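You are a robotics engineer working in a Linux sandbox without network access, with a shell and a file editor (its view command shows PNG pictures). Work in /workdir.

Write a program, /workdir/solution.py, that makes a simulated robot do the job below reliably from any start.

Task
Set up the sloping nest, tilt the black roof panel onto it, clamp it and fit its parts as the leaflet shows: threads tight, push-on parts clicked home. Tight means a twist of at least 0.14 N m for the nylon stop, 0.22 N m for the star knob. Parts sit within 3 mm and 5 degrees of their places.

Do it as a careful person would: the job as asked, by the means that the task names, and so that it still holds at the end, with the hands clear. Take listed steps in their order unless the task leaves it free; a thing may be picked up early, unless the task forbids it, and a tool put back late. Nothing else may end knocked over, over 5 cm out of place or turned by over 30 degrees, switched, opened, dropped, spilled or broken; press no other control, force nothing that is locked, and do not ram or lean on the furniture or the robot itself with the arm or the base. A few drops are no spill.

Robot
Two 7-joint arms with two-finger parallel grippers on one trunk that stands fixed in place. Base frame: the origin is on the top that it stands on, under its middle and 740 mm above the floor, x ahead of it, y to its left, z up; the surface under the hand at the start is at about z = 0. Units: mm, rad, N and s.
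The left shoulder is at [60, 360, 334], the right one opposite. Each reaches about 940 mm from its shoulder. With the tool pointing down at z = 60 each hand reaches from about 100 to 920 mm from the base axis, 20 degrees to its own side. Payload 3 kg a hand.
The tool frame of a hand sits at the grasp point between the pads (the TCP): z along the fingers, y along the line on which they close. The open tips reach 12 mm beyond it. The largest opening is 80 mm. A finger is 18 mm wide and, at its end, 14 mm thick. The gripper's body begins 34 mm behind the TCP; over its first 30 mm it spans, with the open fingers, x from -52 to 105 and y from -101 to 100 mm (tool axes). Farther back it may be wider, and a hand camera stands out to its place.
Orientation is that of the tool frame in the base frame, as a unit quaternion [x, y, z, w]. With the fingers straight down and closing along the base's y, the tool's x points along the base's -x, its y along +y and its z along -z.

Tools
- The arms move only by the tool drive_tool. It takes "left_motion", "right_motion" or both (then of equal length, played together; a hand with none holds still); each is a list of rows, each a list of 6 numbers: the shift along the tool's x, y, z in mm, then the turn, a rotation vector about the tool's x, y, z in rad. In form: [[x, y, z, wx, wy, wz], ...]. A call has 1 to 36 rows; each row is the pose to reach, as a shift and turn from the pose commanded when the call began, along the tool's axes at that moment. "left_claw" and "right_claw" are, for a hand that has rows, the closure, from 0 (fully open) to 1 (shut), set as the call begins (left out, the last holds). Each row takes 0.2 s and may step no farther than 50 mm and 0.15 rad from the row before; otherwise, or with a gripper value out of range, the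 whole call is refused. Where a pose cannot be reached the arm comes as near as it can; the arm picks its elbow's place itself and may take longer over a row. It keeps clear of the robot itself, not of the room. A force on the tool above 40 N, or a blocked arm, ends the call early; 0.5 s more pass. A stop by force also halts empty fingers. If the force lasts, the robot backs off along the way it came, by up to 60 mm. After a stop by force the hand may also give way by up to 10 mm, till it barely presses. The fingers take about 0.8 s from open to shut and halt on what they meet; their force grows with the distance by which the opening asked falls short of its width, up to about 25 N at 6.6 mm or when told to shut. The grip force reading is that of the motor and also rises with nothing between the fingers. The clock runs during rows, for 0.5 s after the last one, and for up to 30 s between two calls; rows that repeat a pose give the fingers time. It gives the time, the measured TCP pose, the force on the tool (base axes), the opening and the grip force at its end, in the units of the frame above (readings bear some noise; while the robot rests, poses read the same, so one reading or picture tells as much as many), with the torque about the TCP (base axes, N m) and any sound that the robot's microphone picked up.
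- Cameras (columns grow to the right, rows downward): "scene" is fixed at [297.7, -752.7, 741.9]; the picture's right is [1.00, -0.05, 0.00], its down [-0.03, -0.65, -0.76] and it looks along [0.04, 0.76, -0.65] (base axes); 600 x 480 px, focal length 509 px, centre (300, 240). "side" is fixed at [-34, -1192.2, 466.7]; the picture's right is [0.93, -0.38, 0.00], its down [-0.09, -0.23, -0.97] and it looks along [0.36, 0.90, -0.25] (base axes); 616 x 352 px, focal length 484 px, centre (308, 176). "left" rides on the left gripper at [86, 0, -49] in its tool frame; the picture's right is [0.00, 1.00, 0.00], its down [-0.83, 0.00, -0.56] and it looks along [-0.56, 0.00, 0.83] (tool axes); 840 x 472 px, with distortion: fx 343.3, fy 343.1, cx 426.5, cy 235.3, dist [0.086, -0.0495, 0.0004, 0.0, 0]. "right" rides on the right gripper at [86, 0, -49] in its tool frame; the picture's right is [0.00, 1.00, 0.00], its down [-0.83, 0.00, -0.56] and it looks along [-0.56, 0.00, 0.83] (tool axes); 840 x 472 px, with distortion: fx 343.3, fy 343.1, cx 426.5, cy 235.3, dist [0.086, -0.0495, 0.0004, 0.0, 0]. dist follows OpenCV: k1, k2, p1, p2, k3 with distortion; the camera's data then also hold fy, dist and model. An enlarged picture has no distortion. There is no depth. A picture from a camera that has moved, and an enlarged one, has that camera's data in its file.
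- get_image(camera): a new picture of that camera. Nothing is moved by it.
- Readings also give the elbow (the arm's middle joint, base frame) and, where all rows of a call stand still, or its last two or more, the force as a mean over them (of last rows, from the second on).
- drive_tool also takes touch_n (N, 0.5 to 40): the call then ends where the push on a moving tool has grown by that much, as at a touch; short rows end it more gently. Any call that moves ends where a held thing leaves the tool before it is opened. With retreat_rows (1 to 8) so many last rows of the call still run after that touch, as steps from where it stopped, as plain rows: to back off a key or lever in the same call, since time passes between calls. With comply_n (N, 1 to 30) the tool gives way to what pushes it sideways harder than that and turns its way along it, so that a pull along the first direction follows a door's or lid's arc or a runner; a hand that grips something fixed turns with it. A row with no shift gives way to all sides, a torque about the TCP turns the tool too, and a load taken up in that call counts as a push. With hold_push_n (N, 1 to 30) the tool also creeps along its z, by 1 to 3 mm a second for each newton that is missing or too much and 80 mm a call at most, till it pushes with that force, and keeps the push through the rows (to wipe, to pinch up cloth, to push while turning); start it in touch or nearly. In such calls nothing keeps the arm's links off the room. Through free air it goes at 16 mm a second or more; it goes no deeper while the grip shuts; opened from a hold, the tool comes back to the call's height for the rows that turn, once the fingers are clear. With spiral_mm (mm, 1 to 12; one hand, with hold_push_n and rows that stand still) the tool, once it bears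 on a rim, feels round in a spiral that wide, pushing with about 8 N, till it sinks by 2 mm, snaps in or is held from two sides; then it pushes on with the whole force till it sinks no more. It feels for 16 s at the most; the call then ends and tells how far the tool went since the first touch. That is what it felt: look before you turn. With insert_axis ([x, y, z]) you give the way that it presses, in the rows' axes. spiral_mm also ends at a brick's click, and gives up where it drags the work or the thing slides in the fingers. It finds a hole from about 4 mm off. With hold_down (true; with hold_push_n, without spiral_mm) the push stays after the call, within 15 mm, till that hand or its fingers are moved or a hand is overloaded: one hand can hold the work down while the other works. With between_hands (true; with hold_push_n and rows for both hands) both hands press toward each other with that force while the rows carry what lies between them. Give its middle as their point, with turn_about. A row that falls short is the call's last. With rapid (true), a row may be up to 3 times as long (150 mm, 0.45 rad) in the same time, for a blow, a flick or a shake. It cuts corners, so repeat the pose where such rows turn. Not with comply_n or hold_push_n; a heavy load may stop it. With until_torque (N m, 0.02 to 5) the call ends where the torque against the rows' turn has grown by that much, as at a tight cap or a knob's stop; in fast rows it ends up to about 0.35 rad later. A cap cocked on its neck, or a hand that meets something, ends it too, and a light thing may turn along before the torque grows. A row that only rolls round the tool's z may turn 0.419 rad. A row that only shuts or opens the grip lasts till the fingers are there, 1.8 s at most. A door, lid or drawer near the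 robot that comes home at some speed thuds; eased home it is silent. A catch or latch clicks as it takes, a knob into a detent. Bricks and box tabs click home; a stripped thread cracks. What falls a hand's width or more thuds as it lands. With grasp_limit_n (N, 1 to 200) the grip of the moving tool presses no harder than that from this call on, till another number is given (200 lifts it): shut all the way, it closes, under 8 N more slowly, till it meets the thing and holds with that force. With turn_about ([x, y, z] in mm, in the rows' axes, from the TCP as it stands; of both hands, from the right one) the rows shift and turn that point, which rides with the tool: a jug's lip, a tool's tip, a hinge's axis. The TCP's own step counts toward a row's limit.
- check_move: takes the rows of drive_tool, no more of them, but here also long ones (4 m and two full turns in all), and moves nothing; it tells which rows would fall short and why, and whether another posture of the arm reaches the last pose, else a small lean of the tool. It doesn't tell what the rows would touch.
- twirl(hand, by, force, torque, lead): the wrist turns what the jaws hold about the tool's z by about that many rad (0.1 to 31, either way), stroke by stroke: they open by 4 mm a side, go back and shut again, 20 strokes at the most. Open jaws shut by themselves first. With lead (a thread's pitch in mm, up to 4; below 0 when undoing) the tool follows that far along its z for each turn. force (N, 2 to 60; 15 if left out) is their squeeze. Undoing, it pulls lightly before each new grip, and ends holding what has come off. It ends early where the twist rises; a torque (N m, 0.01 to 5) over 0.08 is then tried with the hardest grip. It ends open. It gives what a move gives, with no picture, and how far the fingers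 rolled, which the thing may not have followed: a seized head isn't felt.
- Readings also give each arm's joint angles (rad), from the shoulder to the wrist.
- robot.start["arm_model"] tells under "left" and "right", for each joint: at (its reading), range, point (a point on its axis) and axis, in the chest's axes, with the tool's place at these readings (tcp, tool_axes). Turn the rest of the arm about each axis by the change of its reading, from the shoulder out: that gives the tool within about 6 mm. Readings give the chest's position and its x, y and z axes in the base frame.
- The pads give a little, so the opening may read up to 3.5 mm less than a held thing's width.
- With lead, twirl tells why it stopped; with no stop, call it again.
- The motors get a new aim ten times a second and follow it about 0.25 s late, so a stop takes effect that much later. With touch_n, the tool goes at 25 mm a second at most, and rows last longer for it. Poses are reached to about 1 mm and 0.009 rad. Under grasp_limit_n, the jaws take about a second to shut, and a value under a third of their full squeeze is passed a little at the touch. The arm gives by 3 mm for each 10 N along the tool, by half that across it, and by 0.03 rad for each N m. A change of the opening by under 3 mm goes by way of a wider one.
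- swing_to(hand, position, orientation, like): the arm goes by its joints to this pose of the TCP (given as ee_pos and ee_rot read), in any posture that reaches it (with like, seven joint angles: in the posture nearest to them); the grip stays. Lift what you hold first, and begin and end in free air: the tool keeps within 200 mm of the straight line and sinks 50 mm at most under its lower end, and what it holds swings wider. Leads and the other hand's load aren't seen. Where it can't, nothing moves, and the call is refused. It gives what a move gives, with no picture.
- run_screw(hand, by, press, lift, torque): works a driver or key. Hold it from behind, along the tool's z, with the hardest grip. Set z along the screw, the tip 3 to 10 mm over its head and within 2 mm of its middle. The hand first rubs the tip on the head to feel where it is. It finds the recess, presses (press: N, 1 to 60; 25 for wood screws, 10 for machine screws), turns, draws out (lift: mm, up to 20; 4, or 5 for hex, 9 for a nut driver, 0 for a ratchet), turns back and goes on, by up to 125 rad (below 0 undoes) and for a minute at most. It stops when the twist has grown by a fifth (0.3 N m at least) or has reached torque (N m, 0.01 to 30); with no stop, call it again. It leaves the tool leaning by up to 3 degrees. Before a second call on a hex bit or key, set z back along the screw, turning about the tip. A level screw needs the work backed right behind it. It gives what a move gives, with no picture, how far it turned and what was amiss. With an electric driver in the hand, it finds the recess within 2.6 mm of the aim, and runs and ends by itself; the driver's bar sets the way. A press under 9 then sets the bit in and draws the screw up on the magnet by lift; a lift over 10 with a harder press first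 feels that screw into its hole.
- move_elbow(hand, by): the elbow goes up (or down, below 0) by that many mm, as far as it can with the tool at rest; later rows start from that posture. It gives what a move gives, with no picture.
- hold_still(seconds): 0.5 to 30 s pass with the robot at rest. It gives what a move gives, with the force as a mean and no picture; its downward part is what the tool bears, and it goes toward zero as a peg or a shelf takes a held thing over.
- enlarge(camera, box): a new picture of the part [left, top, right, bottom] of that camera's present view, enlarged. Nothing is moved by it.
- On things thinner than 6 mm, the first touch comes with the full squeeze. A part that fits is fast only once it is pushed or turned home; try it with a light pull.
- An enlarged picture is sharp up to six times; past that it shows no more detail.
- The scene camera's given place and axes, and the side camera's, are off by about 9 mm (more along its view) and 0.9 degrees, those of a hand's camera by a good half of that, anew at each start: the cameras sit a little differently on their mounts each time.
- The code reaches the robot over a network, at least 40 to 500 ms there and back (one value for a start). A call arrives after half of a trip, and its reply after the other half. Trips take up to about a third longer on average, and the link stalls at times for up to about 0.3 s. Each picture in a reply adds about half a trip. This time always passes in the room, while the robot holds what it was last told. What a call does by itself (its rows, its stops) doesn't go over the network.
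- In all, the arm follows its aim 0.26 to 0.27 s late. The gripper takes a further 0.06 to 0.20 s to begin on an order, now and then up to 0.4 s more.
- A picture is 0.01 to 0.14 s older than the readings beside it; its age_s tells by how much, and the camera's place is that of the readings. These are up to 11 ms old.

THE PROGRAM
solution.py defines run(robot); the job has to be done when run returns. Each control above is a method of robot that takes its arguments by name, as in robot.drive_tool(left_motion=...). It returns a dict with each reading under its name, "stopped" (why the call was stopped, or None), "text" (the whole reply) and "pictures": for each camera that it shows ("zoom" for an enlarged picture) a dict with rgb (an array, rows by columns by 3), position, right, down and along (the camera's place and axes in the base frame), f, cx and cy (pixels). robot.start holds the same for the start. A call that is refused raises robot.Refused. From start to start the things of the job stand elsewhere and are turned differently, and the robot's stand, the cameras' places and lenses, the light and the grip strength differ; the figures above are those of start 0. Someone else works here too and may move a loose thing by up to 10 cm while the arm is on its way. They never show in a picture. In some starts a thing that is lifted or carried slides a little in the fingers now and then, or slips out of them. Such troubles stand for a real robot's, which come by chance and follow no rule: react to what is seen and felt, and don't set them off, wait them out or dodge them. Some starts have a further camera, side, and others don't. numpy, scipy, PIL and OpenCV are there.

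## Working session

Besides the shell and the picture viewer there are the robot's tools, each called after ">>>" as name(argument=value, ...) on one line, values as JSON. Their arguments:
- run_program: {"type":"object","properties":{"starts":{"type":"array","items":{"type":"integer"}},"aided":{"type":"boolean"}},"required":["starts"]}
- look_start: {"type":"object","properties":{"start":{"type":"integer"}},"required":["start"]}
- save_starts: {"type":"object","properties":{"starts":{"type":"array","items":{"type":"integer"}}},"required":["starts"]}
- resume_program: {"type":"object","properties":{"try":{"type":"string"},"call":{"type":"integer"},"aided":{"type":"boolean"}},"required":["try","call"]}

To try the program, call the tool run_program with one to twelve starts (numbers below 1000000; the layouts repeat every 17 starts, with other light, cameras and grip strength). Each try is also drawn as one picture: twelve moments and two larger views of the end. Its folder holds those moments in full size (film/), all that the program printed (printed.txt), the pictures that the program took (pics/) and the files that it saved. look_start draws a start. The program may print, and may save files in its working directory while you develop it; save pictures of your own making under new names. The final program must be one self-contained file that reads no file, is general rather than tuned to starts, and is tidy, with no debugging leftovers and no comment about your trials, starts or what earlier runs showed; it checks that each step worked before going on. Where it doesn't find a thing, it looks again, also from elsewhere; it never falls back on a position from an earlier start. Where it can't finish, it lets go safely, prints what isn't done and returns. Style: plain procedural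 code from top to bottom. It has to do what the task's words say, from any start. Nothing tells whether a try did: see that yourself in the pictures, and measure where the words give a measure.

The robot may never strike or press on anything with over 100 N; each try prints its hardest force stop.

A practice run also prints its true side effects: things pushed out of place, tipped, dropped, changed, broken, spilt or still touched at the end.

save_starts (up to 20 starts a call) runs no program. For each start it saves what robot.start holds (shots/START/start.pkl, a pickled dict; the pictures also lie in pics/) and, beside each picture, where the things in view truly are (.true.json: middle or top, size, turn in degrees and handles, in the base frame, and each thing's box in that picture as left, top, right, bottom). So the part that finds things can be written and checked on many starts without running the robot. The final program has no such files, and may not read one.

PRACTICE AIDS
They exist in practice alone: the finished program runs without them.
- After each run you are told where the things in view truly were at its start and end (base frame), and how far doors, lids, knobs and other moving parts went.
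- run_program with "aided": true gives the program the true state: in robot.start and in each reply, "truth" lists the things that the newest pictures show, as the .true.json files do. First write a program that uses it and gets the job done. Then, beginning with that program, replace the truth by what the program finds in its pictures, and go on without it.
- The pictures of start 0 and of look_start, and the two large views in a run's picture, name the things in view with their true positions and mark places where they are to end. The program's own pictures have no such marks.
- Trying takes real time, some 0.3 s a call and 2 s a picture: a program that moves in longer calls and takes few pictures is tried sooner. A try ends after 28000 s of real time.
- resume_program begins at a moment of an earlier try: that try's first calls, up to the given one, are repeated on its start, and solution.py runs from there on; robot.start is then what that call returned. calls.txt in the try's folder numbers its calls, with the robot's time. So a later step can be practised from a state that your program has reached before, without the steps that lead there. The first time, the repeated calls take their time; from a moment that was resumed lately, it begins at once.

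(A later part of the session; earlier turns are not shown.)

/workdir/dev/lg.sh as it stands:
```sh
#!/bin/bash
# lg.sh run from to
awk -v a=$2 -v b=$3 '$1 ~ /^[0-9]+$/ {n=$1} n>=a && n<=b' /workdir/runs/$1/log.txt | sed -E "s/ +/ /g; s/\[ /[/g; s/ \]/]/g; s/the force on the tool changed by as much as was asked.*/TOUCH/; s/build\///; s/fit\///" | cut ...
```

>>> run_program(starts=[301,302,303,304,305,307,309,310,312,313,315,316])

```text
start 301: the program ran to its end; ended at 1823 s after 665 calls; force stops 0; side effects: none; picture: runs/026_start301/film.png
truly, at the start (base frame, mm): black roof panel middle [395.0, 455.0, 46.0], turned 0.0 degrees; clamp bar middle [177.0, -83.0, 7.0], turned -54.0 degrees; rail slider middle [434.0, -264.0, 18.0], turned -71.0 degrees; clamp bar middle [212.0, -210.0, 7.0], turned -91.0 degrees; rail slider middle [412.0, -384.0, 18.0], turned -62.0 degrees; rest pad middle [216.0, 299.0, 11.0], turned -122.0 degrees; rest pad middle [295.0, 214.0, 11.0], turned -108.0 degrees; rest pad middle [295.0, 7.0, 11.0], turned -95.0 degrees; rest pad middle [249.0, 136.0, 11.0], turned -79.0 degrees; nylon stop middle [301.0, 101.0, 26.0], turned -121.0 degrees; nylon stop middle [256.0, -105.0, 26.0], turned -129.0 degrees; star knob middle [339.0, -179.0, 15.0], turned -119.0 degrees; rail buffer middle [299.0, -64.0, 17.0], turned -94.0 degrees; drain spout middle [438.0, -130.0, 17.0], turned -88.0 degrees; star knob middle [265.0, -218.0, 15.0], turned -93.0 degrees; rail buffer middle [306.0, -106.0, 17.0], turned -94.0 degrees
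truly, at the end (base frame, mm): black roof panel middle [410.0, 101.0, 145.0], turned -90.0 degrees; clamp bar middle [408.0, 276.0, 148.0], turned 90.0 degrees; rail slider middle [365.0, 210.0, 135.0], turned -90.0 degrees; clamp bar middle [408.0, -75.0, 148.0], turned -90.0 degrees; rail slider middle [365.0, -10.0, 135.0], turned 90.0 degrees; rest pad middle [473.0, -10.0, 157.0], turned -87.0 degrees; rest pad middle [369.0, -10.0, 97.0], turned -48.0 degrees; rest pad middle [473.0, 210.0, 157.0], turned -80.0 degrees; nylon stop middle [312.0, 30.0, 81.0], turned -77.0 degrees; nylon stop middle [312.0, 170.0, 81.0], turned -117.0 degrees; star knob middle [398.0, 276.0, 167.0], turned -110.0 degrees; rail buffer middle [340.0, -9.0, 119.0], turned 169.0 degrees; drain spout middle [342.0, 35.0, 120.0], turned 52.0 degrees; star knob middle [398.0, -76.0, 167.0], turned -107.0 degrees; rail buffer middle [340.0, 211.0, 119.0], turned -21.0 degrees; drain spout middle [342.0, 167.0, 120.0], turned 63.0 degrees
pick failed rest pad
pick failed rail buffer
not fastened motor True True
The module is built.

start 302: the program ran to its end; ended at 1652 s after 605 calls; force stops 0; side effects: none; picture: runs/026_start302/film.png
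truly, at the start (base frame, mm): black roof panel middle [395.0, 455.0, 46.0], turned 0.0 degrees; clamp bar middle [293.0, -59.0, 7.0], turned -75.0 degrees; rail slider middle [435.0, -326.0, 18.0], turned -85.0 degrees; clamp bar middle [152.0, -206.0, 7.0], turned -55.0 degrees; rail slider middle [416.0, -399.0, 18.0], turned -83.0 degrees; rest pad middle [259.0, 308.0, 11.0], turned -121.0 degrees; rest pad middle [288.0, 223.0, 11.0], turned -71.0 degrees; rest pad middle [290.0, 117.0, 11.0], turned -106.0 degrees; rest pad middle [220.0, 84.0, 11.0], turned -89.0 degrees; nylon stop middle [262.0, 14.0, 26.0], turned -63.0 degrees; nylon stop middle [144.0, 37.0, 26.0], turned -95.0 degrees; star knob middle [221.0, -137.0, 15.0], turned -83.0 degrees; rail buffer middle [277.0, -143.0, 17.0], turned -111.0 degrees; drain spout middle [384.0, -199.0, 17.0], turned -103.0 degrees; star knob middle [269.0, -218.0, 15.0], turned -115.0 degrees; rail buffer middle [317.0, -121.0, 17.0], turned -113.0 degrees
truly, at the end (base frame, mm): black roof panel middle [410.0, 100.0, 145.0], turned -90.0 degrees; clamp bar middle [408.0, -75.0, 148.0], turned -90.0 degrees; rail slider middle [365.0, 211.0, 135.0], turned 90.0 degrees; clamp bar middle [408.0, 275.0, 148.0], turned 90.0 degrees; rail slider middle [366.0, -11.0, 135.0], turned 90.0 degrees; rest pad middle [369.0, 210.0, 97.0], turned -126.0 degrees; rest pad middle [473.0, -10.0, 157.0], turned 4.0 degrees; nylon stop middle [312.0, 170.0, 81.0], turned -40.0 degrees; nylon stop middle [312.0, 30.0, 81.0], turned -28.0 degrees; star knob middle [398.0, 276.0, 167.0], turned 12.0 degrees; rail buffer middle [340.0, 210.0, 119.0], turned -74.0 degrees; drain spout middle [342.0, 34.0, 120.0], turned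 -63.0 degrees; star knob middle [398.0, -76.0, 167.0], turned -168.0 degrees; rail buffer middle [340.0, -10.0, 119.0], turned -106.0 degrees; drain spout middle [342.0, 166.0, 120.0], turned 71.0 degrees; vent motor middle [445.0, 100.0, 179.0], turned -90.0 degrees
pick failed clamp bar
The module is built.

start 303: the program ran to its end; ended at 1751 s after 666 calls; force stops 0; side effects: none; picture: runs/026_start303/film.png
truly, at the start (base frame, mm): black roof panel middle [345.0, 555.0, 46.0], turned 0.0 degrees; clamp bar middle [193.0, -63.0, 7.0], turned -71.0 degrees; rail slider middle [295.0, -167.0, 18.0], turned -63.0 degrees; clamp bar middle [76.0, -54.0, 7.0], turned -83.0 degrees; rail slider middle [348.0, -274.0, 18.0], turned -108.0 degrees; rest pad middle [140.0, 253.0, 11.0], turned -107.0 degrees; rest pad middle [220.0, 411.0, 11.0], turned -113.0 degrees; rest pad middle [211.0, 306.0, 11.0], turned -121.0 degrees; rest pad middle [222.0, 237.0, 11.0], turned -82.0 degrees; nylon stop middle [144.0, 179.0, 26.0], turned -80.0 degrees; nylon stop middle [189.0, 121.0, 26.0], turned -92.0 degrees; star knob middle [177.0, 29.0, 15.0], turned -88.0 degrees; rail buffer middle [318.0, -22.0, 17.0], turned -122.0 degrees; drain spout middle [263.0, -32.0, 17.0], turned -116.0 degrees; star knob middle [251.0, -91.0, 15.0], turned -124.0 degrees; rail buffer middle [343.0, -87.0, 17.0], turned -108.0 degrees
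truly, at the end (base frame, mm): black roof panel middle [360.0, 201.0, 145.0], turned -90.0 degrees; clamp bar middle [358.0, 376.0, 148.0], turned 90.0 degrees; rail slider middle [315.0, 311.0, 135.0], turned -90.0 degrees; clamp bar middle [358.0, 25.0, 148.0], turned -90.0 degrees; rail slider middle [315.0, 92.0, 135.0], turned 89.0 degrees; rest pad middle [423.0, 90.0, 157.0], turned -75.0 degrees; rest pad middle [319.0, 90.0, 97.0], turned -97.0 degrees; rest pad middle [319.0, 310.0, 97.0], turned -92.0 degrees; rest pad middle [423.0, 310.0, 157.0], turned -84.0 degrees; nylon stop middle [262.0, 270.0, 81.0], turned -9.0 degrees; nylon stop middle [262.0, 130.0, 81.0], turned -59.0 degrees; star knob middle [348.0, 376.0, 167.0], turned 120.0 degrees; rail buffer middle [290.0, 91.0, 119.0], turned 57.0 degrees; drain spout middle [292.0, 135.0, 120.0], turned 45.0 degrees; star knob middle [348.0, 24.0, 167.0], turned -168.0 degrees; rail buffer middle [290.0, 311.0, 119.0], turned -114.0 degrees
The module is built.

start 304: the program ran to its end; ended at 1596 s after 594 calls; force stops 0; side effects: none; picture: runs/026_start304/film.png
truly, at the start (base frame, mm): black roof panel middle [395.0, 455.0, 46.0], turned 0.0 degrees; clamp bar middle [234.0, -130.0, 7.0], turned -72.0 degrees; rail slider middle [436.0, -272.0, 18.0], turned -55.0 degrees; clamp bar middle [201.0, -259.0, 7.0], turned -87.0 degrees; rail slider middle [373.0, -353.0, 18.0], turned -71.0 degrees; rest pad middle [191.0, 245.0, 11.0], turned -78.0 degrees; rest pad middle [252.0, 278.0, 11.0], turned -122.0 degrees; rest pad middle [266.0, 142.0, 11.0], turned -111.0 degrees; rest pad middle [236.0, 83.0, 11.0], turned -83.0 degrees; nylon stop middle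 [258.0, -1.0, 26.0], turned -79.0 degrees; nylon stop middle [179.0, 71.0, 26.0], turned -104.0 degrees; star knob middle [297.0, -154.0, 15.0], turned -88.0 degrees; rail buffer middle [408.0, -151.0, 17.0], turned -67.0 degrees; drain spout middle [344.0, -132.0, 17.0], turned -117.0 degrees; star knob middle [296.0, -227.0, 15.0], turned -110.0 degrees; rail buffer middle [481.0, -146.0, 17.0], turned -109.0 degrees
truly, at the end (base frame, mm): black roof panel middle [410.0, 101.0, 145.0], turned -90.0 degrees; clamp bar middle [408.0, -76.0, 148.0], turned -90.0 degrees; rail slider middle [365.0, 212.0, 135.0], turned 90.0 degrees; clamp bar middle [408.0, 276.0, 148.0], turned 90.0 degrees; rail slider middle [366.0, -9.0, 135.0], turned -90.0 degrees; rest pad middle [473.0, -10.0, 157.0], turned -81.0 degrees; rest pad middle [369.0, 210.0, 97.0], turned -79.0 degrees; rest pad middle [369.0, -10.0, 97.0], turned -24.0 degrees; rest pad middle [473.0, 210.0, 157.0], turned -65.0 degrees; nylon stop middle [312.0, 30.0, 81.0], turned -47.0 degrees; nylon stop middle [312.0, 170.0, 81.0], turned -102.0 degrees; star knob middle [398.0, 276.0, 167.0], turned -108.0 degrees; rail buffer middle [340.0, 211.0, 119.0], turned -49.0 degrees; drain spout middle [342.0, 35.0, 120.0], turned 27.0 degrees; star knob middle [398.0, -76.0, 167.0], turned -169.0 degrees; rail buffer middle [340.0, -9.0, 119.0], turned 70.0 degrees
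The module is built.

start 305: the program ran to its end; ended at 2280 s after 792 calls; force stops 0; side effects: none; picture: runs/026_start305/film.png
truly, at the start (base frame, mm): black roof panel middle [395.0, 405.0, 46.0], turned 0.0 degrees; clamp bar middle [265.0, -193.0, 7.0], turned -127.0 degrees; rail slider middle [308.0, -300.0, 18.0], turned -80.0 degrees; clamp bar middle [241.0, -282.0, 7.0], turned -80.0 degrees; rail slider middle [365.0, -393.0, 18.0], turned -78.0 degrees; rest pad middle [291.0, 171.0, 11.0], turned -78.0 degrees; rest pad middle [235.0, 164.0, 11.0], turned -60.0 degrees; rest pad middle [299.0, 97.0, 11.0], turned -92.0 degrees; rest pad middle [226.0, 12.0, 11.0], turned -69.0 degrees; nylon stop middle [260.0, -64.0, 26.0], turned -61.0 degrees; nylon stop middle [190.0, -112.0, 26.0], turned -122.0 degrees; star knob middle [268.0, -121.0, 15.0], turned -125.0 degrees; rail buffer middle [378.0, -184.0, 17.0], turned -80.0 degrees; drain spout middle [376.0, -221.0, 17.0], turned -73.0 degrees; star knob middle [330.0, -217.0, 15.0], turned -95.0 degrees; rail buffer middle [392.0, -259.0, 17.0], turned -95.0 degrees
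truly, at the end (base frame, mm): black roof panel middle [410.0, 51.0, 145.0], turned -90.0 degrees; clamp bar middle [408.0, 226.0, 148.0], turned 90.0 degrees; rail slider middle [366.0, -59.0, 135.0], turned -90.0 degrees; clamp bar middle [408.0, -124.0, 148.0], turned -90.0 degrees; rail slider middle [365.0, 162.0, 135.0], turned -90.0 degrees; rest pad middle [369.0, 160.0, 97.0], turned -7.0 degrees; rest pad middle [473.0, 160.0, 157.0], turned 25.0 degrees; rest pad middle [369.0, -60.0, 97.0], turned 42.0 degrees; rest pad middle [473.0, -60.0, 157.0], turned -45.0 degrees; nylon stop middle [312.0, -20.0, 81.0], turned -84.0 degrees; nylon stop middle [312.0, 120.0, 81.0], turned -150.0 degrees; star knob middle [398.0, -126.0, 167.0], turned 110.0 degrees; rail buffer middle [340.0, -59.0, 119.0], turned 88.0 degrees; drain spout middle [342.0, -15.0, 120.0], turned 56.0 degrees; star knob middle [398.0, 226.0, 167.0], turned -109.0 degrees; rail buffer middle [340.0, 161.0, 119.0], turned -100.0 degrees
pick failed rest pad
not fastened motor False False
lost motor
pick failed motor
pick failed motor
pick failed motor
pick failed motor
pick failed motor
pick failed motor
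pick failed motor
pick failed motor
pick failed motor
pick failed motor
pick failed motor
pick failed motor
pick failed motor
Not finished: a motor could not be fitted. Not fitted: motor, control box.

start 307: the program ran to its end; ended at 2055 s after 747 calls; force stops 0; side effects: none; picture: runs/026_start307/film.png
truly, at the start (base frame, mm): black roof panel middle [345.0, 555.0, 46.0], turned 0.0 degrees; clamp bar middle [203.0, -20.0, 7.0], turned -121.0 degrees; rail slider middle [296.0, -157.0, 18.0], turned -80.0 degrees; clamp bar middle [138.0, -40.0, 7.0], turned -99.0 degrees; rail slider middle [351.0, -264.0, 18.0], turned -94.0 degrees; rest pad middle [211.0, 398.0, 11.0], turned -74.0 degrees; rest pad middle [220.0, 305.0, 11.0], turned -91.0 degrees; rest pad middle [220.0, 224.0, 11.0], turned -84.0 degrees; rest pad middle [154.0, 152.0, 11.0], turned -89.0 degrees; nylon stop middle [217.0, 86.0, 26.0], turned -113.0 degrees; nylon stop middle [118.0, 103.0, 26.0], turned -104.0 degrees; star knob middle [269.0, -56.0, 15.0], turned -74.0 degrees; rail buffer middle [318.0, -24.0, 17.0], turned -95.0 degrees; drain spout middle [456.0, -17.0, 17.0], turned -93.0 degrees; star knob middle [231.0, -134.0, 15.0], turned -80.0 degrees; rail buffer middle [320.0, -119.0, 17.0], turned -65.0 degrees
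truly, at the end (base frame, mm): black roof panel middle [360.0, 200.0, 145.0], turned -90.0 degrees; clamp bar middle [358.0, 376.0, 148.0], turned 89.0 degrees; rail slider middle [315.0, 311.0, 135.0], turned -90.0 degrees; clamp bar middle [358.0, 24.0, 148.0], turned -90.0 degrees; rail slider middle [315.0, 89.0, 135.0], turned 90.0 degrees; rest pad middle [319.0, 90.0, 97.0], turned -140.0 degrees; rest pad middle [319.0, 310.0, 97.0], turned -110.0 degrees; rest pad middle [423.0, 310.0, 157.0], turned -80.0 degrees; rest pad middle [423.0, 90.0, 157.0], turned -34.0 degrees; nylon stop middle [262.0, 130.0, 81.0], turned -69.0 degrees; nylon stop middle [262.0, 270.0, 81.0], turned -120.0 degrees; star knob middle [348.0, 376.0, 167.0], turned -58.0 degrees; rail buffer middle [290.0, 90.0, 119.0], turned 79.0 degrees; drain spout middle [292.0, 134.0, 120.0], turned 25.0 degrees; star knob middle [348.0, 24.0, 167.0], turned -128.0 degrees; rail buffer middle [290.0, 310.0, 119.0], turned 173.0 degrees
pick failed rest pad
second look rail slider
The module is built.

start 309: the program ran to its end; ended at 1736 s after 589 calls; force stops 0; side effects: none; picture: runs/026_start309/film.png
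truly, at the start (base frame, mm): black roof panel middle [395.0, 505.0, 46.0], turned 0.0 degrees; clamp bar middle [295.0, -50.0, 7.0], turned -106.0 degrees; rail slider middle [412.0, -251.0, 18.0], turned -99.0 degrees; clamp bar middle [236.0, -78.0, 7.0], turned -84.0 degrees; rail slider middle [237.0, -172.0, 18.0], turned -77.0 degrees; rest pad middle [174.0, 294.0, 11.0], turned -124.0 degrees; rest pad middle [269.0, 257.0, 11.0], turned -123.0 degrees; rest pad middle [301.0, 198.0, 11.0], turned -60.0 degrees; rest pad middle [298.0, 137.0, 11.0], turned -89.0 degrees; nylon stop middle [184.0, 170.0, 26.0], turned -114.0 degrees; nylon stop middle [196.0, 35.0, 26.0], turned -124.0 degrees; star knob middle [309.0, -121.0, 15.0], turned -101.0 degrees; rail buffer middle [383.0, -90.0, 17.0], turned -63.0 degrees; drain spout middle [528.0, -85.0, 17.0], turned -126.0 degrees; star knob middle [298.0, -183.0, 15.0], turned -106.0 degrees; rail buffer middle [403.0, -180.0, 17.0], turned -57.0 degrees
truly, at the end (base frame, mm): black roof panel middle [410.0, 151.0, 145.0], turned -90.0 degrees; clamp bar middle [408.0, -25.0, 148.0], turned -90.0 degrees; rail slider middle [365.0, 261.0, 135.0], turned -90.0 degrees; clamp bar middle [408.0, 326.0, 148.0], turned 90.0 degrees; rail slider middle [365.0, 41.0, 135.0], turned -90.0 degrees; rest pad middle [369.0, 40.0, 97.0], turned -33.0 degrees; rest pad middle [473.0, 260.0, 157.0], turned -118.0 degrees; rest pad middle [369.0, 260.0, 97.0], turned -47.0 degrees; rest pad middle [473.0, 40.0, 157.0], turned -148.0 degrees; nylon stop middle [312.0, 220.0, 81.0], turned -103.0 degrees; nylon stop middle [312.0, 80.0, 81.0], turned -64.0 degrees; star knob middle [398.0, 326.0, 167.0], turned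 -108.0 degrees; rail buffer middle [340.0, 41.0, 119.0], turned 134.0 degrees; drain spout middle [342.0, 85.0, 120.0], turned 49.0 degrees; star knob middle [398.0, -26.0, 167.0], turned -56.0 degrees; rail buffer middle [340.0, 261.0, 119.0], turned 32.0 degrees
pick failed star knob
The module is built.

start 310: the program ran to its end; ended at 1635 s after 604 calls; force stops 0; side effects: none; picture: runs/026_start310/film.png
truly, at the start (base frame, mm): black roof panel middle [345.0, 455.0, 46.0], turned 0.0 degrees; clamp bar middle [172.0, -146.0, 7.0], turned -120.0 degrees; rail slider middle [370.0, -251.0, 18.0], turned -92.0 degrees; clamp bar middle [213.0, -265.0, 7.0], turned -71.0 degrees; rail slider middle [375.0, -310.0, 18.0], turned -75.0 degrees; rest pad middle [97.0, 185.0, 11.0], turned -75.0 degrees; rest pad middle [164.0, 184.0, 11.0], turned -63.0 degrees; rest pad middle [239.0, 164.0, 11.0], turned -71.0 degrees; rest pad middle [248.0, 77.0, 11.0], turned -122.0 degrees; nylon stop middle [176.0, -8.0, 26.0], turned -98.0 degrees; nylon stop middle [154.0, -70.0, 26.0], turned -52.0 degrees; star knob middle [225.0, -65.0, 15.0], turned -64.0 degrees; rail buffer middle [307.0, -122.0, 17.0], turned -66.0 degrees; drain spout middle [436.0, -205.0, 17.0], turned -126.0 degrees; star knob middle [275.0, -193.0, 15.0], turned -122.0 degrees; rail buffer middle [434.0, -147.0, 17.0], turned -75.0 degrees
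truly, at the end (base frame, mm): black roof panel middle [360.0, 101.0, 145.0], turned -90.0 degrees; clamp bar middle [358.0, 275.0, 148.0], turned 90.0 degrees; rail slider middle [315.0, 212.0, 135.0], turned 90.0 degrees; clamp bar middle [358.0, -76.0, 148.0], turned -90.0 degrees; rail slider middle [315.0, -9.0, 135.0], turned -90.0 degrees; rest pad middle [423.0, -10.0, 157.0], turned -40.0 degrees; rest pad middle [423.0, 210.0, 157.0], turned -86.0 degrees; rest pad middle [319.0, 210.0, 97.0], turned -84.0 degrees; rest pad middle [319.0, -10.0, 97.0], turned 161.0 degrees; nylon stop middle [262.0, 170.0, 81.0], turned -80.0 degrees; nylon stop middle [262.0, 30.0, 81.0], turned -35.0 degrees; star knob middle [348.0, 276.0, 167.0], turned 128.0 degrees; rail buffer middle [290.0, -9.0, 119.0], turned -79.0 degrees; drain spout middle [292.0, 167.0, 120.0], turned -26.0 degrees; star knob middle [348.0, -76.0, 167.0], turned -169.0 degrees; rail buffer middle [290.0, 211.0, 119.0], turned -79.0 degrees
second look rail slider
pick failed motor
The module is built.

start 312: the program ran to its end; ended at 1543 s after 590 calls; force stops 0; side effects: none; picture: runs/026_start312/film.png
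truly, at the start (base frame, mm): black roof panel middle [395.0, 505.0, 46.0], turned 0.0 degrees; clamp bar middle [203.0, -51.0, 7.0], turned -92.0 degrees; rail slider middle [251.0, -193.0, 18.0], turned -77.0 degrees; clamp bar middle [248.0, -110.0, 7.0], turned -95.0 degrees; rail slider middle [337.0, -320.0, 18.0], turned -100.0 degrees; rest pad middle [285.0, 325.0, 11.0], turned -120.0 degrees; rest pad middle [223.0, 274.0, 11.0], turned -80.0 degrees; rest pad middle [197.0, 208.0, 11.0], turned -113.0 degrees; rest pad middle [226.0, 121.0, 11.0], turned -123.0 degrees; nylon stop middle [376.0, -66.0, 26.0], turned -93.0 degrees; nylon stop middle [293.0, 75.0, 26.0], turned -92.0 degrees; star knob middle [290.0, -28.0, 15.0], turned -108.0 degrees; rail buffer middle [405.0, -104.0, 17.0], turned -105.0 degrees; drain spout middle [400.0, -151.0, 17.0], turned -121.0 degrees; star knob middle [334.0, -178.0, 15.0], turned -70.0 degrees; rail buffer middle [329.0, -128.0, 17.0], turned -60.0 degrees
truly, at the end (base frame, mm): black roof panel middle [410.0, 151.0, 145.0], turned -90.0 degrees; clamp bar middle [408.0, 326.0, 148.0], turned 90.0 degrees; rail slider middle [365.0, 40.0, 135.0], turned -90.0 degrees; clamp bar middle [408.0, -25.0, 148.0], turned -90.0 degrees; rail slider middle [365.0, 261.0, 135.0], turned 90.0 degrees; rest pad middle [369.0, 40.0, 97.0], turned -32.0 degrees; rest pad middle [369.0, 260.0, 97.0], turned -79.0 degrees; rest pad middle [473.0, 260.0, 157.0], turned -118.0 degrees; rest pad middle [473.0, 40.0, 157.0], turned -67.0 degrees; nylon stop middle [312.0, 80.0, 81.0], turned 39.0 degrees; nylon stop middle [312.0, 220.0, 81.0], turned -63.0 degrees; star knob middle [398.0, -26.0, 167.0], turned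 -109.0 degrees; rail buffer middle [340.0, 41.0, 119.0], turned -102.0 degrees; drain spout middle [342.0, 85.0, 120.0], turned -104.0 degrees; star knob middle [398.0, 326.0, 167.0], turned -108.0 degrees; rail buffer middle [340.0, 261.0, 119.0], turned -57.0 degrees
The module is built.

start 313: the program ran to its end; ended at 2048 s after 706 calls; force stops 0; side effects: none; picture: runs/026_start313/film.png
truly, at the start (base frame, mm): black roof panel middle [345.0, 555.0, 46.0], turned 0.0 degrees; clamp bar middle [223.0, -51.0, 7.0], turned -94.0 degrees; rail slider middle [332.0, -187.0, 18.0], turned -96.0 degrees; clamp bar middle [110.0, -98.0, 7.0], turned -94.0 degrees; rail slider middle [450.0, -292.0, 18.0], turned -70.0 degrees; rest pad middle [202.0, 413.0, 11.0], turned -83.0 degrees; rest pad middle [174.0, 298.0, 11.0], turned -122.0 degrees; rest pad middle [238.0, 339.0, 11.0], turned -113.0 degrees; rest pad middle [238.0, 182.0, 11.0], turned -57.0 degrees; nylon stop middle [158.0, 96.0, 26.0], turned -61.0 degrees; nylon stop middle [183.0, 29.0, 26.0], turned -57.0 degrees; star knob middle [275.0, -36.0, 15.0], turned -90.0 degrees; rail buffer middle [360.0, -73.0, 17.0], turned -81.0 degrees; drain spout middle [308.0, -87.0, 17.0], turned -57.0 degrees; star knob middle [189.0, -147.0, 15.0], turned -119.0 degrees; rail buffer middle [435.0, -68.0, 17.0], turned -85.0 degrees
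truly, at the end (base frame, mm): black roof panel middle [360.0, 201.0, 145.0], turned -90.0 degrees; clamp bar middle [358.0, 25.0, 148.0], turned -90.0 degrees; rail slider middle [316.0, 91.0, 135.0], turned 90.0 degrees; clamp bar middle [358.0, 376.0, 148.0], turned 90.0 degrees; rail slider middle [315.0, 310.0, 135.0], turned 90.0 degrees; rest pad middle [319.0, 310.0, 97.0], turned -126.0 degrees; rest pad middle [319.0, 90.0, 97.0], turned -18.0 degrees; rest pad middle [423.0, 90.0, 157.0], turned 154.0 degrees; rest pad middle [423.0, 310.0, 157.0], turned -59.0 degrees; nylon stop middle [262.0, 270.0, 81.0], turned -12.0 degrees; nylon stop middle [262.0, 130.0, 81.0], turned 40.0 degrees; star knob middle [348.0, 24.0, 167.0], turned -56.0 degrees; rail buffer middle [290.0, 90.0, 119.0], turned -34.0 degrees; drain spout middle [292.0, 266.0, 120.0], turned -77.0 degrees; star knob middle [348.0, 376.0, 167.0], turned 170.0 degrees; rail buffer middle [290.0, 310.0, 119.0], turned -75.0 degrees
The module is built.

start 315: the program ran to its end; ended at 2145 s after 749 calls; force stops 1, the hardest at 40 N; side effects: none; picture: runs/026_start315/film.png
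truly, at the start (base frame, mm): black roof panel middle [345.0, 455.0, 46.0], turned 0.0 degrees; clamp bar middle [139.0, -114.0, 7.0], turned -90.0 degrees; rail slider middle [414.0, -329.0, 18.0], turned -75.0 degrees; clamp bar middle [189.0, -177.0, 7.0], turned -104.0 degrees; rail slider middle [444.0, -392.0, 18.0], turned -79.0 degrees; rest pad middle [246.0, 161.0, 11.0], turned -80.0 degrees; rest pad middle [204.0, 221.0, 11.0], turned -102.0 degrees; rest pad middle [162.0, 117.0, 11.0], turned -110.0 degrees; rest pad middle [209.0, 23.0, 11.0], turned -55.0 degrees; nylon stop middle [248.0, 114.0, 26.0], turned -85.0 degrees; nylon stop middle [131.0, 56.0, 26.0], turned -98.0 degrees; star knob middle [238.0, -108.0, 15.0], turned -98.0 degrees; rail buffer middle [360.0, -156.0, 17.0], turned -120.0 degrees; drain spout middle [407.0, -119.0, 17.0], turned -82.0 degrees; star knob middle [262.0, -164.0, 15.0], turned -86.0 degrees; rail buffer middle [361.0, -258.0, 17.0], turned -73.0 degrees
truly, at the end (base frame, mm): black roof panel middle [360.0, 100.0, 145.0], turned -90.0 degrees; clamp bar middle [358.0, 276.0, 148.0], turned 90.0 degrees; rail slider middle [315.0, -11.0, 135.0], turned 90.0 degrees; clamp bar middle [358.0, -75.0, 148.0], turned -90.0 degrees; rail slider middle [315.0, 211.0, 135.0], turned 90.0 degrees; rest pad middle [319.0, -10.0, 97.0], turned -132.0 degrees; rest pad middle [423.0, 210.0, 157.0], turned -30.0 degrees; rest pad middle [423.0, -10.0, 157.0], turned -53.0 degrees; rest pad middle [319.0, 210.0, 97.0], turned -38.0 degrees; nylon stop middle [262.0, 30.0, 81.0], turned -117.0 degrees; nylon stop middle [262.0, 170.0, 81.0], turned -40.0 degrees; star knob middle [348.0, -76.0, 167.0], turned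 -170.0 degrees; rail buffer middle [290.0, -10.0, 119.0], turned 54.0 degrees; drain spout middle [292.0, 34.0, 120.0], turned -29.0 degrees; star knob middle [348.0, 276.0, 167.0], turned -53.0 degrees; rail buffer middle [290.0, 210.0, 119.0], turned -167.0 degrees
not fastened motor False False
lost motor
pick failed control box
The module is built.

start 316: the program ran to its end; ended at 1772 s after 690 calls; force stops 1, the hardest at 40 N; side effects: none; picture: runs/026_start316/film.png
truly, at the start (base frame, mm): black roof panel middle [345.0, 455.0, 46.0], turned 0.0 degrees; clamp bar middle [197.0, -188.0, 7.0], turned -89.0 degrees; rail slider middle [393.0, -289.0, 18.0], turned -59.0 degrees; clamp bar middle [192.0, -279.0, 7.0], turned -86.0 degrees; rail slider middle [310.0, -359.0, 18.0], turned -83.0 degrees; rest pad middle [138.0, 176.0, 11.0], turned -70.0 degrees; rest pad middle [197.0, 262.0, 11.0], turned -105.0 degrees; rest pad middle [218.0, 155.0, 11.0], turned -114.0 degrees; rest pad middle [192.0, 76.0, 11.0], turned -60.0 degrees; nylon stop middle [164.0, -20.0, 26.0], turned -63.0 degrees; nylon stop middle [100.0, 39.0, 26.0], turned -98.0 degrees; star knob middle [284.0, -162.0, 15.0], turned -62.0 degrees; rail buffer middle [345.0, -127.0, 17.0], turned -90.0 degrees; drain spout middle [422.0, -175.0, 17.0], turned -73.0 degrees; star knob middle [189.0, -111.0, 15.0], turned -77.0 degrees; rail buffer middle [358.0, -183.0, 17.0], turned -60.0 degrees
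truly, at the end (base frame, mm): black roof panel middle [360.0, 101.0, 145.0], turned -90.0 degrees; clamp bar middle [358.0, 275.0, 148.0], turned 89.0 degrees; rail slider middle [316.0, 212.0, 135.0], turned -90.0 degrees; clamp bar middle [358.0, -74.0, 148.0], turned -90.0 degrees; rail slider middle [315.0, -9.0, 135.0], turned -90.0 degrees; rest pad middle [423.0, 210.0, 157.0], turned -70.0 degrees; rest pad middle [423.0, -10.0, 157.0], turned -45.0 degrees; rest pad middle [319.0, 210.0, 97.0], turned -71.0 degrees; rest pad middle [319.0, -10.0, 97.0], turned -33.0 degrees; nylon stop middle [262.0, 170.0, 81.0], turned -54.0 degrees; nylon stop middle [262.0, 30.0, 81.0], turned -146.0 degrees; star knob middle [348.0, -76.0, 167.0], turned -55.0 degrees; rail buffer middle [290.0, -9.0, 119.0], turned 83.0 degrees; drain spout middle [292.0, 167.0, 120.0], turned 65.0 degrees; star knob middle [348.0, 276.0, 167.0], turned -107.0 degrees; rail buffer middle [290.0, 211.0, 119.0], turned -23.0 degrees
pick failed rest pad
pick failed clamp bar
not fastened clamp bar True True
second look rail slider
The module is built.
```

```bash
cd /workdir; for d in runs/026*; do echo "$d snaps $(grep -E '^[0-9]' $d/log.txt | grep -o 'heard: [^]]*' | grep -o snap | wc -l) pops $(grep -E '^[0-9]' $d/log.txt | grep -o 'heard: [^]]*' | grep -o pop | wc -l) thuds $(grep -c thud $d/log.txt) torque $(grep -c 'rose to the torque' $d/log.txt)"; done; python dev/ev.py '026*' | grep -v NOTRAVEL | cut -c1-260 | head -60
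```

```text
runs/026_start301 snaps 10 pops 0 thuds 0 torque 8
runs/026_start302 snaps 10 pops 0 thuds 0 torque 8
runs/026_start303 snaps 10 pops 0 thuds 0 torque 8
runs/026_start304 snaps 10 pops 0 thuds 0 torque 8
runs/026_start305 snaps 8 pops 0 thuds 1 torque 8
runs/026_start307 snaps 10 pops 0 thuds 0 torque 8
runs/026_start309 snaps 10 pops 0 thuds 0 torque 8
runs/026_start310 snaps 10 pops 0 thuds 0 torque 8
runs/026_start312 snaps 10 pops 0 thuds 0 torque 8
runs/026_start313 snaps 10 pops 0 thuds 0 torque 8
runs/026_start315 snaps 10 pops 0 thuds 1 torque 8
runs/026_start316 snaps 10 pops 0 thuds 0 torque 8
== 026_start301
139 d pad [296,7,0,0,0,2] r c5.1: gone
200 a stop [302,101,0,0,0,14] r c5.1: relay
424 d buffer [299,-65,0,0,0,-1] l c8.2: 430 build/fit/pick/drive the force on the tool changed b
443 a buffer [299,-64,0,0,0,2] r c4.7: relay
568 a motor [545,-127,0,0,0,22] r c7.0: relay
588 d motor [351,-223,0,0,0,60] l c3.9: slid [0.0,6.0,14.6,39.9,-0.1,-0.1]; relay
== 026_start302
239 a bar [153,-206,0,0,0,-145] l c3.3: relay
280 a bar [294,-60,0,0,0,-165] l c5.4: 289 build/fit/pick/drive the force on the tool changed b
298 a bar [293,-60,0,0,0,-165] r c5.8: relay
== 026_start303
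141 a pad [220,411,0,0,0,8] r c9.3: relay
== 026_start304
270 a bar [234,-130,0,0,0,-162] l c2.5: relay
== 026_start305
135 d pad [300,97,0,0,0,14] r c4.5: gone
357 d knob [269,-122,0,0,0,26] l c4.8: slid [-1.4,1.2,-5.0,0.0,0.0,0.0]
553 d motor [520,-184,0,0,0,-12] r c5.3: 565 ravel/swing/swing_once LEFT; 565 thud
591 a motor [817,-453,32,180,0,153] r c17.5: 599 build/fit/pick/drive the force on the tool changed b
609 a motor [817,-453,32,180,0,153] r c15.5: 618 build/fit/pick/drive the force on the tool changed b
628 a motor [817,-453,32,180,0,153] r c20.4: 635 build/fit/pick/drive the force on the tool changed b
645 a motor [817,-453,32,180,0,153] r c21.5: 652 build/fit/pick/drive the force on the tool changed b
662 a motor [816,-453,32,180,0,153] r c23.3: 669 build/fit/pick/drive the force on the tool changed b
679 a motor [817,-453,32,180,0,153] r c26.2: 686 build/fit/pick/drive the force on the tool changed b
696 a motor [817,-453,32,180,0,153] r c29.8: 703 build/fit/pick/drive the force on the tool changed b
713 a motor [817,-453,32,180,0,154] r c32.3: 720 build/fit/pick/drive the force on the tool changed b
730 a motor [816,-453,32,180,0,153] r c21.4: 737 build/fit/pick/drive the force on the tool changed b
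747 a motor [817,-453,32,180,0,153] r c27.9: 754 build/fit/pick/drive the force on the tool changed b
764 a motor [817,-453,32,180,0,153] r c35.1: 771 build/fit/pick/drive the force on the tool changed b
781 a motor [816,-453,32,180,0,153] r c27.0: 788 build/fit/pick/drive the force on the tool changed b
== 026_start307
120 a pad [220,304,0,0,0,1] r c4.3: gone
168 a pad [211,397,0,0,0,0] l c7.9: relay
632 a spout [457,-17,0,0,0,-4] r c5.7: relay
== 026_start309
268 a bar [294,-50,0,0,0,164] l c5.1: relay
339 d knob [298,-183,0,0,0,43] l c3.2: gone
== 026_start310
266 a bar [214,-266,0,0,0,-161] l c3.0: relay
533 d motor [586,-177,0,0,0,10] r c4.3: 543 build/fit/pick/drive the held thing left the tool; t
== 026_start312
== 026_start313
97 a pad [238,340,0,0,0,2] r c5.9: relay
136 a pad [202,414,0,0,0,9] l c13.8: relay
191 a pad [174,298,0,0,0,9] r c6.0: relay
610 d spout [318,-26,0,0,0,8] r c8.4: 622 fit/pick/reach/drive the force on the tool changed b
== 026_start315
134 a pad [246,162,0,0,0,12] r c5.6: relay
508 a spout [407,-119,0,0,0,-3] r c5.4: relay
551 d motor [555,-192,0,0,0,5] r c4.1: 564 ravel/swing/swing_once LEFT; 564 thud
637 a motor [679,-392,32,180,0,-117] r c4.1: relay
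654 a motor [356,-220,88,90,0,-90] l c2.4: relay
697 d box [462,-206,0,0,0,2] r c4.1: 707 build/fit/pick/drive the held thing left the tool; t
== 026_start316
304 a bar [192,-279,0,0,0,-177] l c3.6: 317 build/fit/pick/drive the held thing left the tool; t
329 d bar [198,-280,0,0,0,174] l c7.4: slid [-0.5,4.5,3.8,36.0,-0.1,-0.0]; relay
522 d slider [393,-288,0,0,0,121] r c4.1: slid [-0.0,0.8,-5.9,0.0,0.0,0.0]
```

```bash
cd /workdir && n=$(grep -n "{motor" runs/026_start305/log.txt | head -1 | cut -d: -f1); sed -n "$n,+75p" runs/026_start305/log.txt | cut -c1-250
```

```text
  = plan_direct {{motor <[ 520.3 -183.7    0.1] [  0.   -0.  -12.4]>} right cost 5.3 grasp <[  0. -16.  27.] [-180.   15.  -90.]> q[ 0.33  0.25  0.02  2.5   0.71  0.34 -1.68]} 1.7s
553 1524.1 make_room/travel/swing/swing_once l  [616.7 495.8 378.7] F [0.2 0.4 0.6] M [ 0.01 -0.02 -0.06] w 29.0 0.1 
554 1527.4 make_room/travel/swing/swing_once l  [237.4 947.7 319.5] F [ 0.5 -0.1 -0.2] M [-0.    0.02  0.02] w 29.0 0.1 
555 1528.7 fit/pick/set_fingers/stay r {'right_claw': 0.32} [ 236.  -947.8  319. ] F [ 0.1  0.6 -0.6] M [-0.04  0.05  0.02] w 54.2 0.1 
556 1531.2 pick/travel/swing/swing_once r  [ 593.9 -596.8  369.9] F [-0.2  0.9 -0.3] M [-0.05  0.01 -0.01] w 54.2 0.1 
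557 1533.7 pick/travel/swing/swing_once r  [ 514.7 -207.3   96.3] F [0.  0.1 0.1] M [-0.01  0.02  0.  ] w 54.2 0.0 
559 PIC 77 build/fit/pick
   confirm motor 0.74 0.41
  = confirm <[ 520.4 -182.5    0.1] [ -0.   -0.  -12.4]> 0.2s
560 1536.7 build/fit/pick/drive r {'touch_n': 6} [ 515.9 -200.6   58.1] F [-0.4  0.2 -1.1] M [-0.05 -0.03  0.01] w 54.2 0.2 
561 1538.8 build/fit/pick/drive r {'touch_n': 6} [ 516.7 -199.    27.2] F [0.5 0.  0.5] M [-0.02  0.    0.01] w 54.2 0.1 
562 1539.8 fit/pick/reach/drive r {'touch_n': 6} [ 516.8 -198.9   27.5] F [0.4 0.2 0.6] M [ 0.01 -0.01  0.02] w 54.2 0.1 
563 1541.4 fit/pick/set_fingers/stay r {'right_claw': 1.0} [ 517.5 -198.3   27.2] F [-0.5  0.1 -0.2] M [ 0.05  0.02 -0.02] w 43.7 37.3 
564 1544.3 build/fit/pick/drive r  [ 516.  -205.2   95.9] F [0.8 0.1 1.4] M [-0.01 -0.07 -0.03] w 43.7 36.6 
565 1547.2 carry/travel/swing/swing_once r  [ 677.3 -385.1  455.6] F [ 0.5  0.8 -0.2] M [-0.01 -0.01 -0.03] w 0.0 26.5 ['heard: thud', 'stopped (right hand): the held thing left the tool; the commanded pose is now the measured one']
566 1549.2 look/travel/swing/swing_once r  [ 690.6 -298.2  345.7] F [-0.4  0.4  0.4] M [0.   0.03 0.  ] w 0.0 25.7 
567 1551.9 look/travel/swing/swing_once r  [ 659.2 -309.3  295.2] F [-0.3  0.4 -0.5] M [-0.02  0.02 -0.03] w 0.0 26.1 
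568 1553.6 look_down/look/set_fingers/stay r {'right_claw': 0.0} [ 658.9 -309.8  294.7] F [-0.6  0.5 -0.2] M [ 0.03  0.01 -0.02] w 80.0 0.2 
569 PIC 78 fit/survey/look_down/look
570 1557.3 look/travel/swing/swing_once r  [ 676.6 -431.4  150.7] F [-0.1  0.2  1.5] M [0.01 0.05 0.01] w 80.0 0.0 
571 1558.2 look_down/look/set_fingers/stay r {'right_claw': 0.0} [ 676.6 -431.5  150.7] F [-0.3  0.3  0.3] M [0.01 0.01 0.02] w 80.0 0.0 
572 PIC 79 fit/survey/look_down/look
  = discover None 29.3s
  = plan_direct None 1.3s
  = plan_any None 2.0s
  = plan_any {{motor <[ 814.2 -461.6   32.2] [180.   -0.  144.2]>} right cost 11.0 grasp <[  4.2 -91.5   9.8] [-0.  34.8 94.2]> q[-0.28  0.72  0.01  1.76  1.13  0.46  1.21]} 7.4s
573 1589.8 fit/pick/set_fingers/stay r {'right_claw': 0.33} [ 677.9 -430.6  150.7] F [0.2 0.1 0.3] M [-0.02  0.03 -0.05] w 53.2 0.0 
574 1591.4 pick/travel/swing/swing_once r  [ 635.2 -738.6   52.1] F [-1.5  0.5  0.3] M [ 0.    0.09 -0.06] w 53.2 0.0 
575 1593.5 pick/travel/swing/swing_once r  [ 741.6 -541.7   87.7] F [-0.1  0.3  0.6] M [-0.    0.01  0.01] w 53.2 0.1 
577 PIC 80 build/fit/pick
   confirm motor 0.7 0.44
  = confirm <[ 812.1 -460.2   32.2] [180.  -0. 145.]> 0.2s
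578 1595.2 fit/pick/reach/drive r  [ 741.9 -541.7   86. ] F [ 0.9  0.3 -0.2] M [ 0.01 -0.   -0.03] w 53.2 0.1 
579 1597.5 build/fit/pick/drive r {'touch_n': 6} [ 749.7 -536.    51.7] F [0.3 0.4 0.8] M [ 0.01 -0.01  0.  ] w 53.2 0.0 
580 1599.6 build/fit/pick/drive r {'touch_n': 6} [ 755.7 -532.4   22.9] F [-0.4 -0.  -0.1] M [-0.03  0.03 -0.  ] w 53.2 0.2 
581 1601.0 fit/pick/set_fingers/stay r {'right_claw': 1.0} [ 755.5 -532.6   22.8] F [-1.1  1.   0.3] M [-0.01 -0.03 -0.03] w 0.0 29.1 
582 1603.1 build/fit/pick/drive r  [ 741.3 -541.    87.8] F [-0.3  0.4 -0.1] M [ 0.01 -0.02 -0.01] w 0.0 28.8 
583 1605.6 look/travel/swing/swing_once r  [ 683.7 -578.3   89.3] F [-0.2  0.1 -0. ] M [-0.02  0.01 -0.01] w 0.0 28.9 
584 1607.7 look/travel/swing/swing_once r  [ 675.4 -458.9  167.3] F [ 0.1  0.  -0.5] M [-0.01 -0.03  0.01] w 0.0 28.2 
585 1609.8 look/travel/swing/swing_once r  [ 683.5 -395.2  289.7] F [-0.3  0.1 -0.6] M [ 0.05 -0.    0.02] w 0.0 28.5 
586 1611.5 look_down/look/set_fingers/stay r {'right_claw': 0.0} [ 683.5 -395.2  289.6] F [ 0.  -0.2  0.1] M [-0.02 -0.01 -0.02] w 79.7 0.0 
587 PIC 81 fit/survey/look_down/look
588 1613.5 look/travel/swing/swing_once r  [ 698.4 -441.2  162.9] F [ 0.4 -0.8  0.4] M [-0.01  0.   -0.02] w 79.7 0.1 
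589 1614.5 look_down/look/set_fingers/stay r {'right_claw': 0.0} [ 698.4 -441.2  163. ] F [-0.4  0.4 -0.3] M [-0.03 -0.01 -0.01] w 79.7 0.1 
590 PIC 82 fit/survey/look_down/look
  = discover None 24.6s
  = plan_direct None 1.2s
  = plan_any None 1.9s
  = plan_any {{motor <[ 816.8 -452.6   32.2] [180.   -0.  153.2]>} right cost 17.5 grasp <[ 12.8 -88.5  10.1] [ -0.   53.  103.2]> q[-0.38  0.76  0.03  1.73  1.55  0.7   0.79]} 5.0s
591 1645.9 fit/pick/set_fingers/stay r {'right_claw': 0.17} [ 698.4 -441.2  162.9] F [-0.3  0.3 -0.6] M [ 0.01 -0.   -0.05] w 66.7 0.0 
592 1648.1 pick/travel/swing/swing_once r  [ 681.5 -491.   184.5] F [ 0.3  0.6 -0.3] M [ 0.02 -0.04 -0.04] w 66.7 0.1 
593 1650.1 pick/travel/swing/swing_once r  [ 683.9 -506.2  221.3] F [ 0.1  0.  -0.7] M [ 0.03 -0.   -0.03] w 66.7 0.1 
594 1652.2 pick/travel/swing/swing_once r  [ 718.4 -531.8  300.2] F [-0.2  0.6 -0.4] M [ 0.02  0.02 -0.03] w 66.7 0.1 
595 1653.9 pick/travel/swing/swing_once r  [ 746.5 -539.4   80.4] F [-0.4 -1.  -0.5] M [0.01 0.03 0.02] w 66.7 0.1 
597 PIC 83 build/fit/pick
   confirm motor 0.68 0.41
  = confirm <[ 815.1 -451.9   32.2] [180.   -0.  153.7]> 0.2s
598 1656.7 build/fit/pick/drive r {'touch_n': 6} [ 755.4 -531.    47.2] F [-0.5  0.4 -0.4] M [ 0.   -0.03 -0.03] w 66.7 0.1 
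599 1658.2 build/fit/pick/drive r {'touch_n': 6} [ 759.  -529.9   38.6] F [ 0.3 -1.   0.1] M [-0.02  0.01  0.01] w 66.4 0.1 ['stopped in row 4 (right hand): the force on the tool changed by as much as was asked; the commanded pose now l']
600 1659.9 build/fit/pick/drive r  [ 744.8 -539.2   80.6] F [-0.1  0.2 -0.1] M [0.   0.02 0.01] w 66.6 0.0 
601 1661.8 look/travel/swing/swing_once r  [ 718.5 -531.   299.8] F [-0.2 -0.   0.5] M [-0.   -0.02 -0.  ] w 66.6 0.1 
602 1664.4 look/travel/swing/swing_once r  [ 672.9 -425.1  248.5] F [-0.1 -0.  -0.5] M [-0.01 -0.   -0.03] w 66.6 0.1 
603 1666.8 look/travel/swing/swing_once r  [ 692.  -389.   289.9] F [0.1 0.4 0.3] M [-0.01  0.01 -0.03] w 66.6 0.1 
604 1668.2 look_down/look/set_fingers/stay r {'right_claw': 0.0} [ 691.8 -389.8  289.8] F [-0.2  0.4 -0.4] M [ 0.02 -0.01  0.01] w 79.7 0.1 
605 PIC 84 fit/survey/look_down/look
606 1670.2 look/travel/swing/swing_once r  [ 705.7 -435.7  163.1] F [ 0.1 -0.4 -0.2] M [-0.02  0.01 -0.04] w 79.7 0.1 
607 1671.1 look_down/look/set_fingers/stay r {'right_claw': 0.0} [ 705.7 -435.9  163.1] F [ 0.  -0.4  0.7] M [-0.01 -0.01  0.04] w 79.7 0.1 
608 PIC 85 fit/survey/look_down/look
  = discover None 22.7s
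  = plan_direct None 1.2s
  = plan_any None 2.0s
  = plan_any {{motor <[ 816.7 -452.8   32.2] [180.   -0.  153.2]>} right cost 15.5 grasp <[ 12.8 -88.5   5.7] [  0.  -36.9 -76.8]> q[-0.43  0.73  0.18  1.76  1.03  0.4  -1.86]} 4.7s
609 1702.5 fit/pick/set_fingers/stay r {'right_claw': 0.17} [ 705.7 -435.8  163. ] F [-0.5  0.   0.5] M [ 0.02 -0.02 -0.  ] w 65.9 0.1 
610 1704.5 pick/travel/swing/swing_once r  [ 729.2 -583.4  328.5] F [-0.2  1.1 -0.3] M [-0.03 -0.01  0.02] w 65.9 0.1 
611 1706.3 pick/travel/swing/swing_once r  [ 750.5 -625.9  272.5] F [-0.2 -0.1 -0.4] M [ 0.02 -0.01  0.04] w 65.9 0.0 
612 1708.0 pick/travel/swing/swing_once r  [ 745.3 -698.   208.7] F [-0.6 -0.2 -0.4] M [ 0.02  0.02 -0.  ] w 65.9 0.0 
```

```bash
cd /workdir && python dev/off.py 026_start305 2 0.75 78 79 80 83; for r in 315 316; do echo == $r; grep -nE "above 40|force limit|overload|passed its limit|stopped.*force on the tool (rose|passed|exceed)" runs/026_start$r/log.txt | cut -c1-330; done; dev/lg.sh 026_start315 562 566 250;  dev/lg.sh 026_start310 540 544 250; dev/lg.sh 026_start315 704 708 250; dev/lg.sh 026_start316 314 318 250
```

```text
== 315
280:234 641.2 build/place_panel/lift_panel/drive l {'touch_n': 2.5} [326.4 530.9  49.3] F [ 0.3 -1.  -0.7] M [ 0.04  0.02 -0.01] w 70.9 0.0 ['stopped in row 12 (left hand): the force on the tool passed its limit at 40 N (the readings are from after the']
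== 316
410:346 821.1 carry/travel/swing/swing_once l  [384.5 -21.5 188.1] F [ 0.7  1.  -5.7] M [-0.12  0.05 -0.05] w 21.7 36.8 ['stopped (left hand): the force on the tool passed its limit at 40 N (the readings are from after the stop); th']
562 1634.5 pick/drive r [557.1 -208.5 97.2] F [-0.3 -0.5 2.5] M [-0.04 -0.02 -0.01] w 44.0 20.1 
563 1637.1 carry/travel/swing/swing_once r [559.3 -500.3 302.8] F [0.6 0.1 2.1] M [0.04 -0.03 0.01] w 44.0 19.3 
564 1639.6 carry/travel/swing/swing_once r [485.6 7.8 300.6] F [0.2 -0. -0.2] M [0.03 0.02 0.06] w 0.0 15.8 ['heard: thud', 'stopped (right hand): the held thing left the tool; the commanded pose is now the measured one']
565 1641.9 look/travel/swing/swing_once r [473.8 54.5 302.] F [-0.9 -0.4 -0.8] M [0. -0.03 -0.03] w 0.0 16.0 
566 1643.7 look_down/look/set_fingers/stay r {'right_claw': 0.0} [474. 54.3 301.8] F [-0.5 0.5 -0.3] M [-0.02 0. -0.01] w 80.3 0.1 
540 1501.2 pick/drive r {'touch_n': 6} [587.2 -190.9 18.5] F [-0.7 0.2 0.5] M [0.01 -0.01 -0.01] w 53.9 0.0 
541 1502.0 pick/reach/drive r {'touch_n': 6} [588.7 -191.7 19.6] F [-0.2 -0.3 0.2] M [-0.02 0.02 -0.03] w 53.9 0.0 
542 1503.5 pick/set_fingers/stay r {'right_claw': 1.0} [588.5 -191.7 19.5] F [-0.2 0. -1.3] M [0.02 0.02 0.01] w 43.9 34.2 
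543 1505.6 pick/drive r [589.9 -197.9 80.9] F [0.1 0.1 -0.6] M [0.02 0.01 0.01] w 0.2 21.6 ['stopped in row 7 (right hand): the held thing left the tool; the commanded pose is now the measured one']
544 1508.4 look/travel/swing/swing_once r [613.6 -298.6 265.2] F [-0. 0.3 0.4] M [-0.02 0. 0.03] w 0.2 21.7 
704 2040.4 pick/drive r {'touch_n': 6} [463.8 -205.4 56.3] F [-0.4 0.9 -1.1] M [0.02 0.02 0.01] w 44.4 0.0 
705 2042.6 pick/drive r {'touch_n': 6} [462.5 -206.4 24.] F [-0.1 -0. 0.2] M [0.02 0.02 -0.04] w 44.4 0.1 
706 2044.5 pick/set_fingers/stay r {'right_claw': 1.0} [462.2 -206.4 24.] F [-0.2 -0. 0.7] M [-0.01 0.03 -0.] w 33.0 19.8 
707 2046.8 pick/drive r [462.3 -205.4 81.9] F [0.4 -0.1 -0.7] M [-0.02 -0.03 0.04] w 0.0 11.8 ['stopped in row 8 (right hand): the held thing left the tool; the commanded pose is now the measured one']
708 2048.9 look/travel/swing/swing_once r [462. -205.2 299.5] F [1. 0.1 -0.] M [0.01 0.02 -0.01] w 0.0 12.5 
314 739.5 pick/drive l {'touch_n': 6} [197.9 -278.5 50.5] F [-0.5 0.1 0.9] M [0.05 0.02 -0.02] w 59.9 0.1 
315 741.5 pick/drive l {'touch_n': 6} [193.6 -279. 18.9] F [0.5 0.4 -1.8] M [0.02 0.02 -0.01] w 59.9 0.0 
316 743.3 pick/set_fingers/stay l {'left_claw': 1.0} [193.3 -278.5 19.1] F [-0.3 -0.8 -0.8] M [-0. -0.01 -0.01] w 52.9 35.5 
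317 745.3 pick/drive l [201.1 -280.2 77.1] F [1.1 -0. -0.6] M [-0.03 0.01 0.01] w 0.1 24.7 ['stopped in row 7 (left hand): the held thing left the tool; the commanded pose is now the measured one']
318 747.4 make_room/travel/swing/swing_once r [244.3 -943.3 280.7] F [-0.5 -0.2 -0.6] M [0.01 0.01 -0.01] w 32.5 0.1 
```

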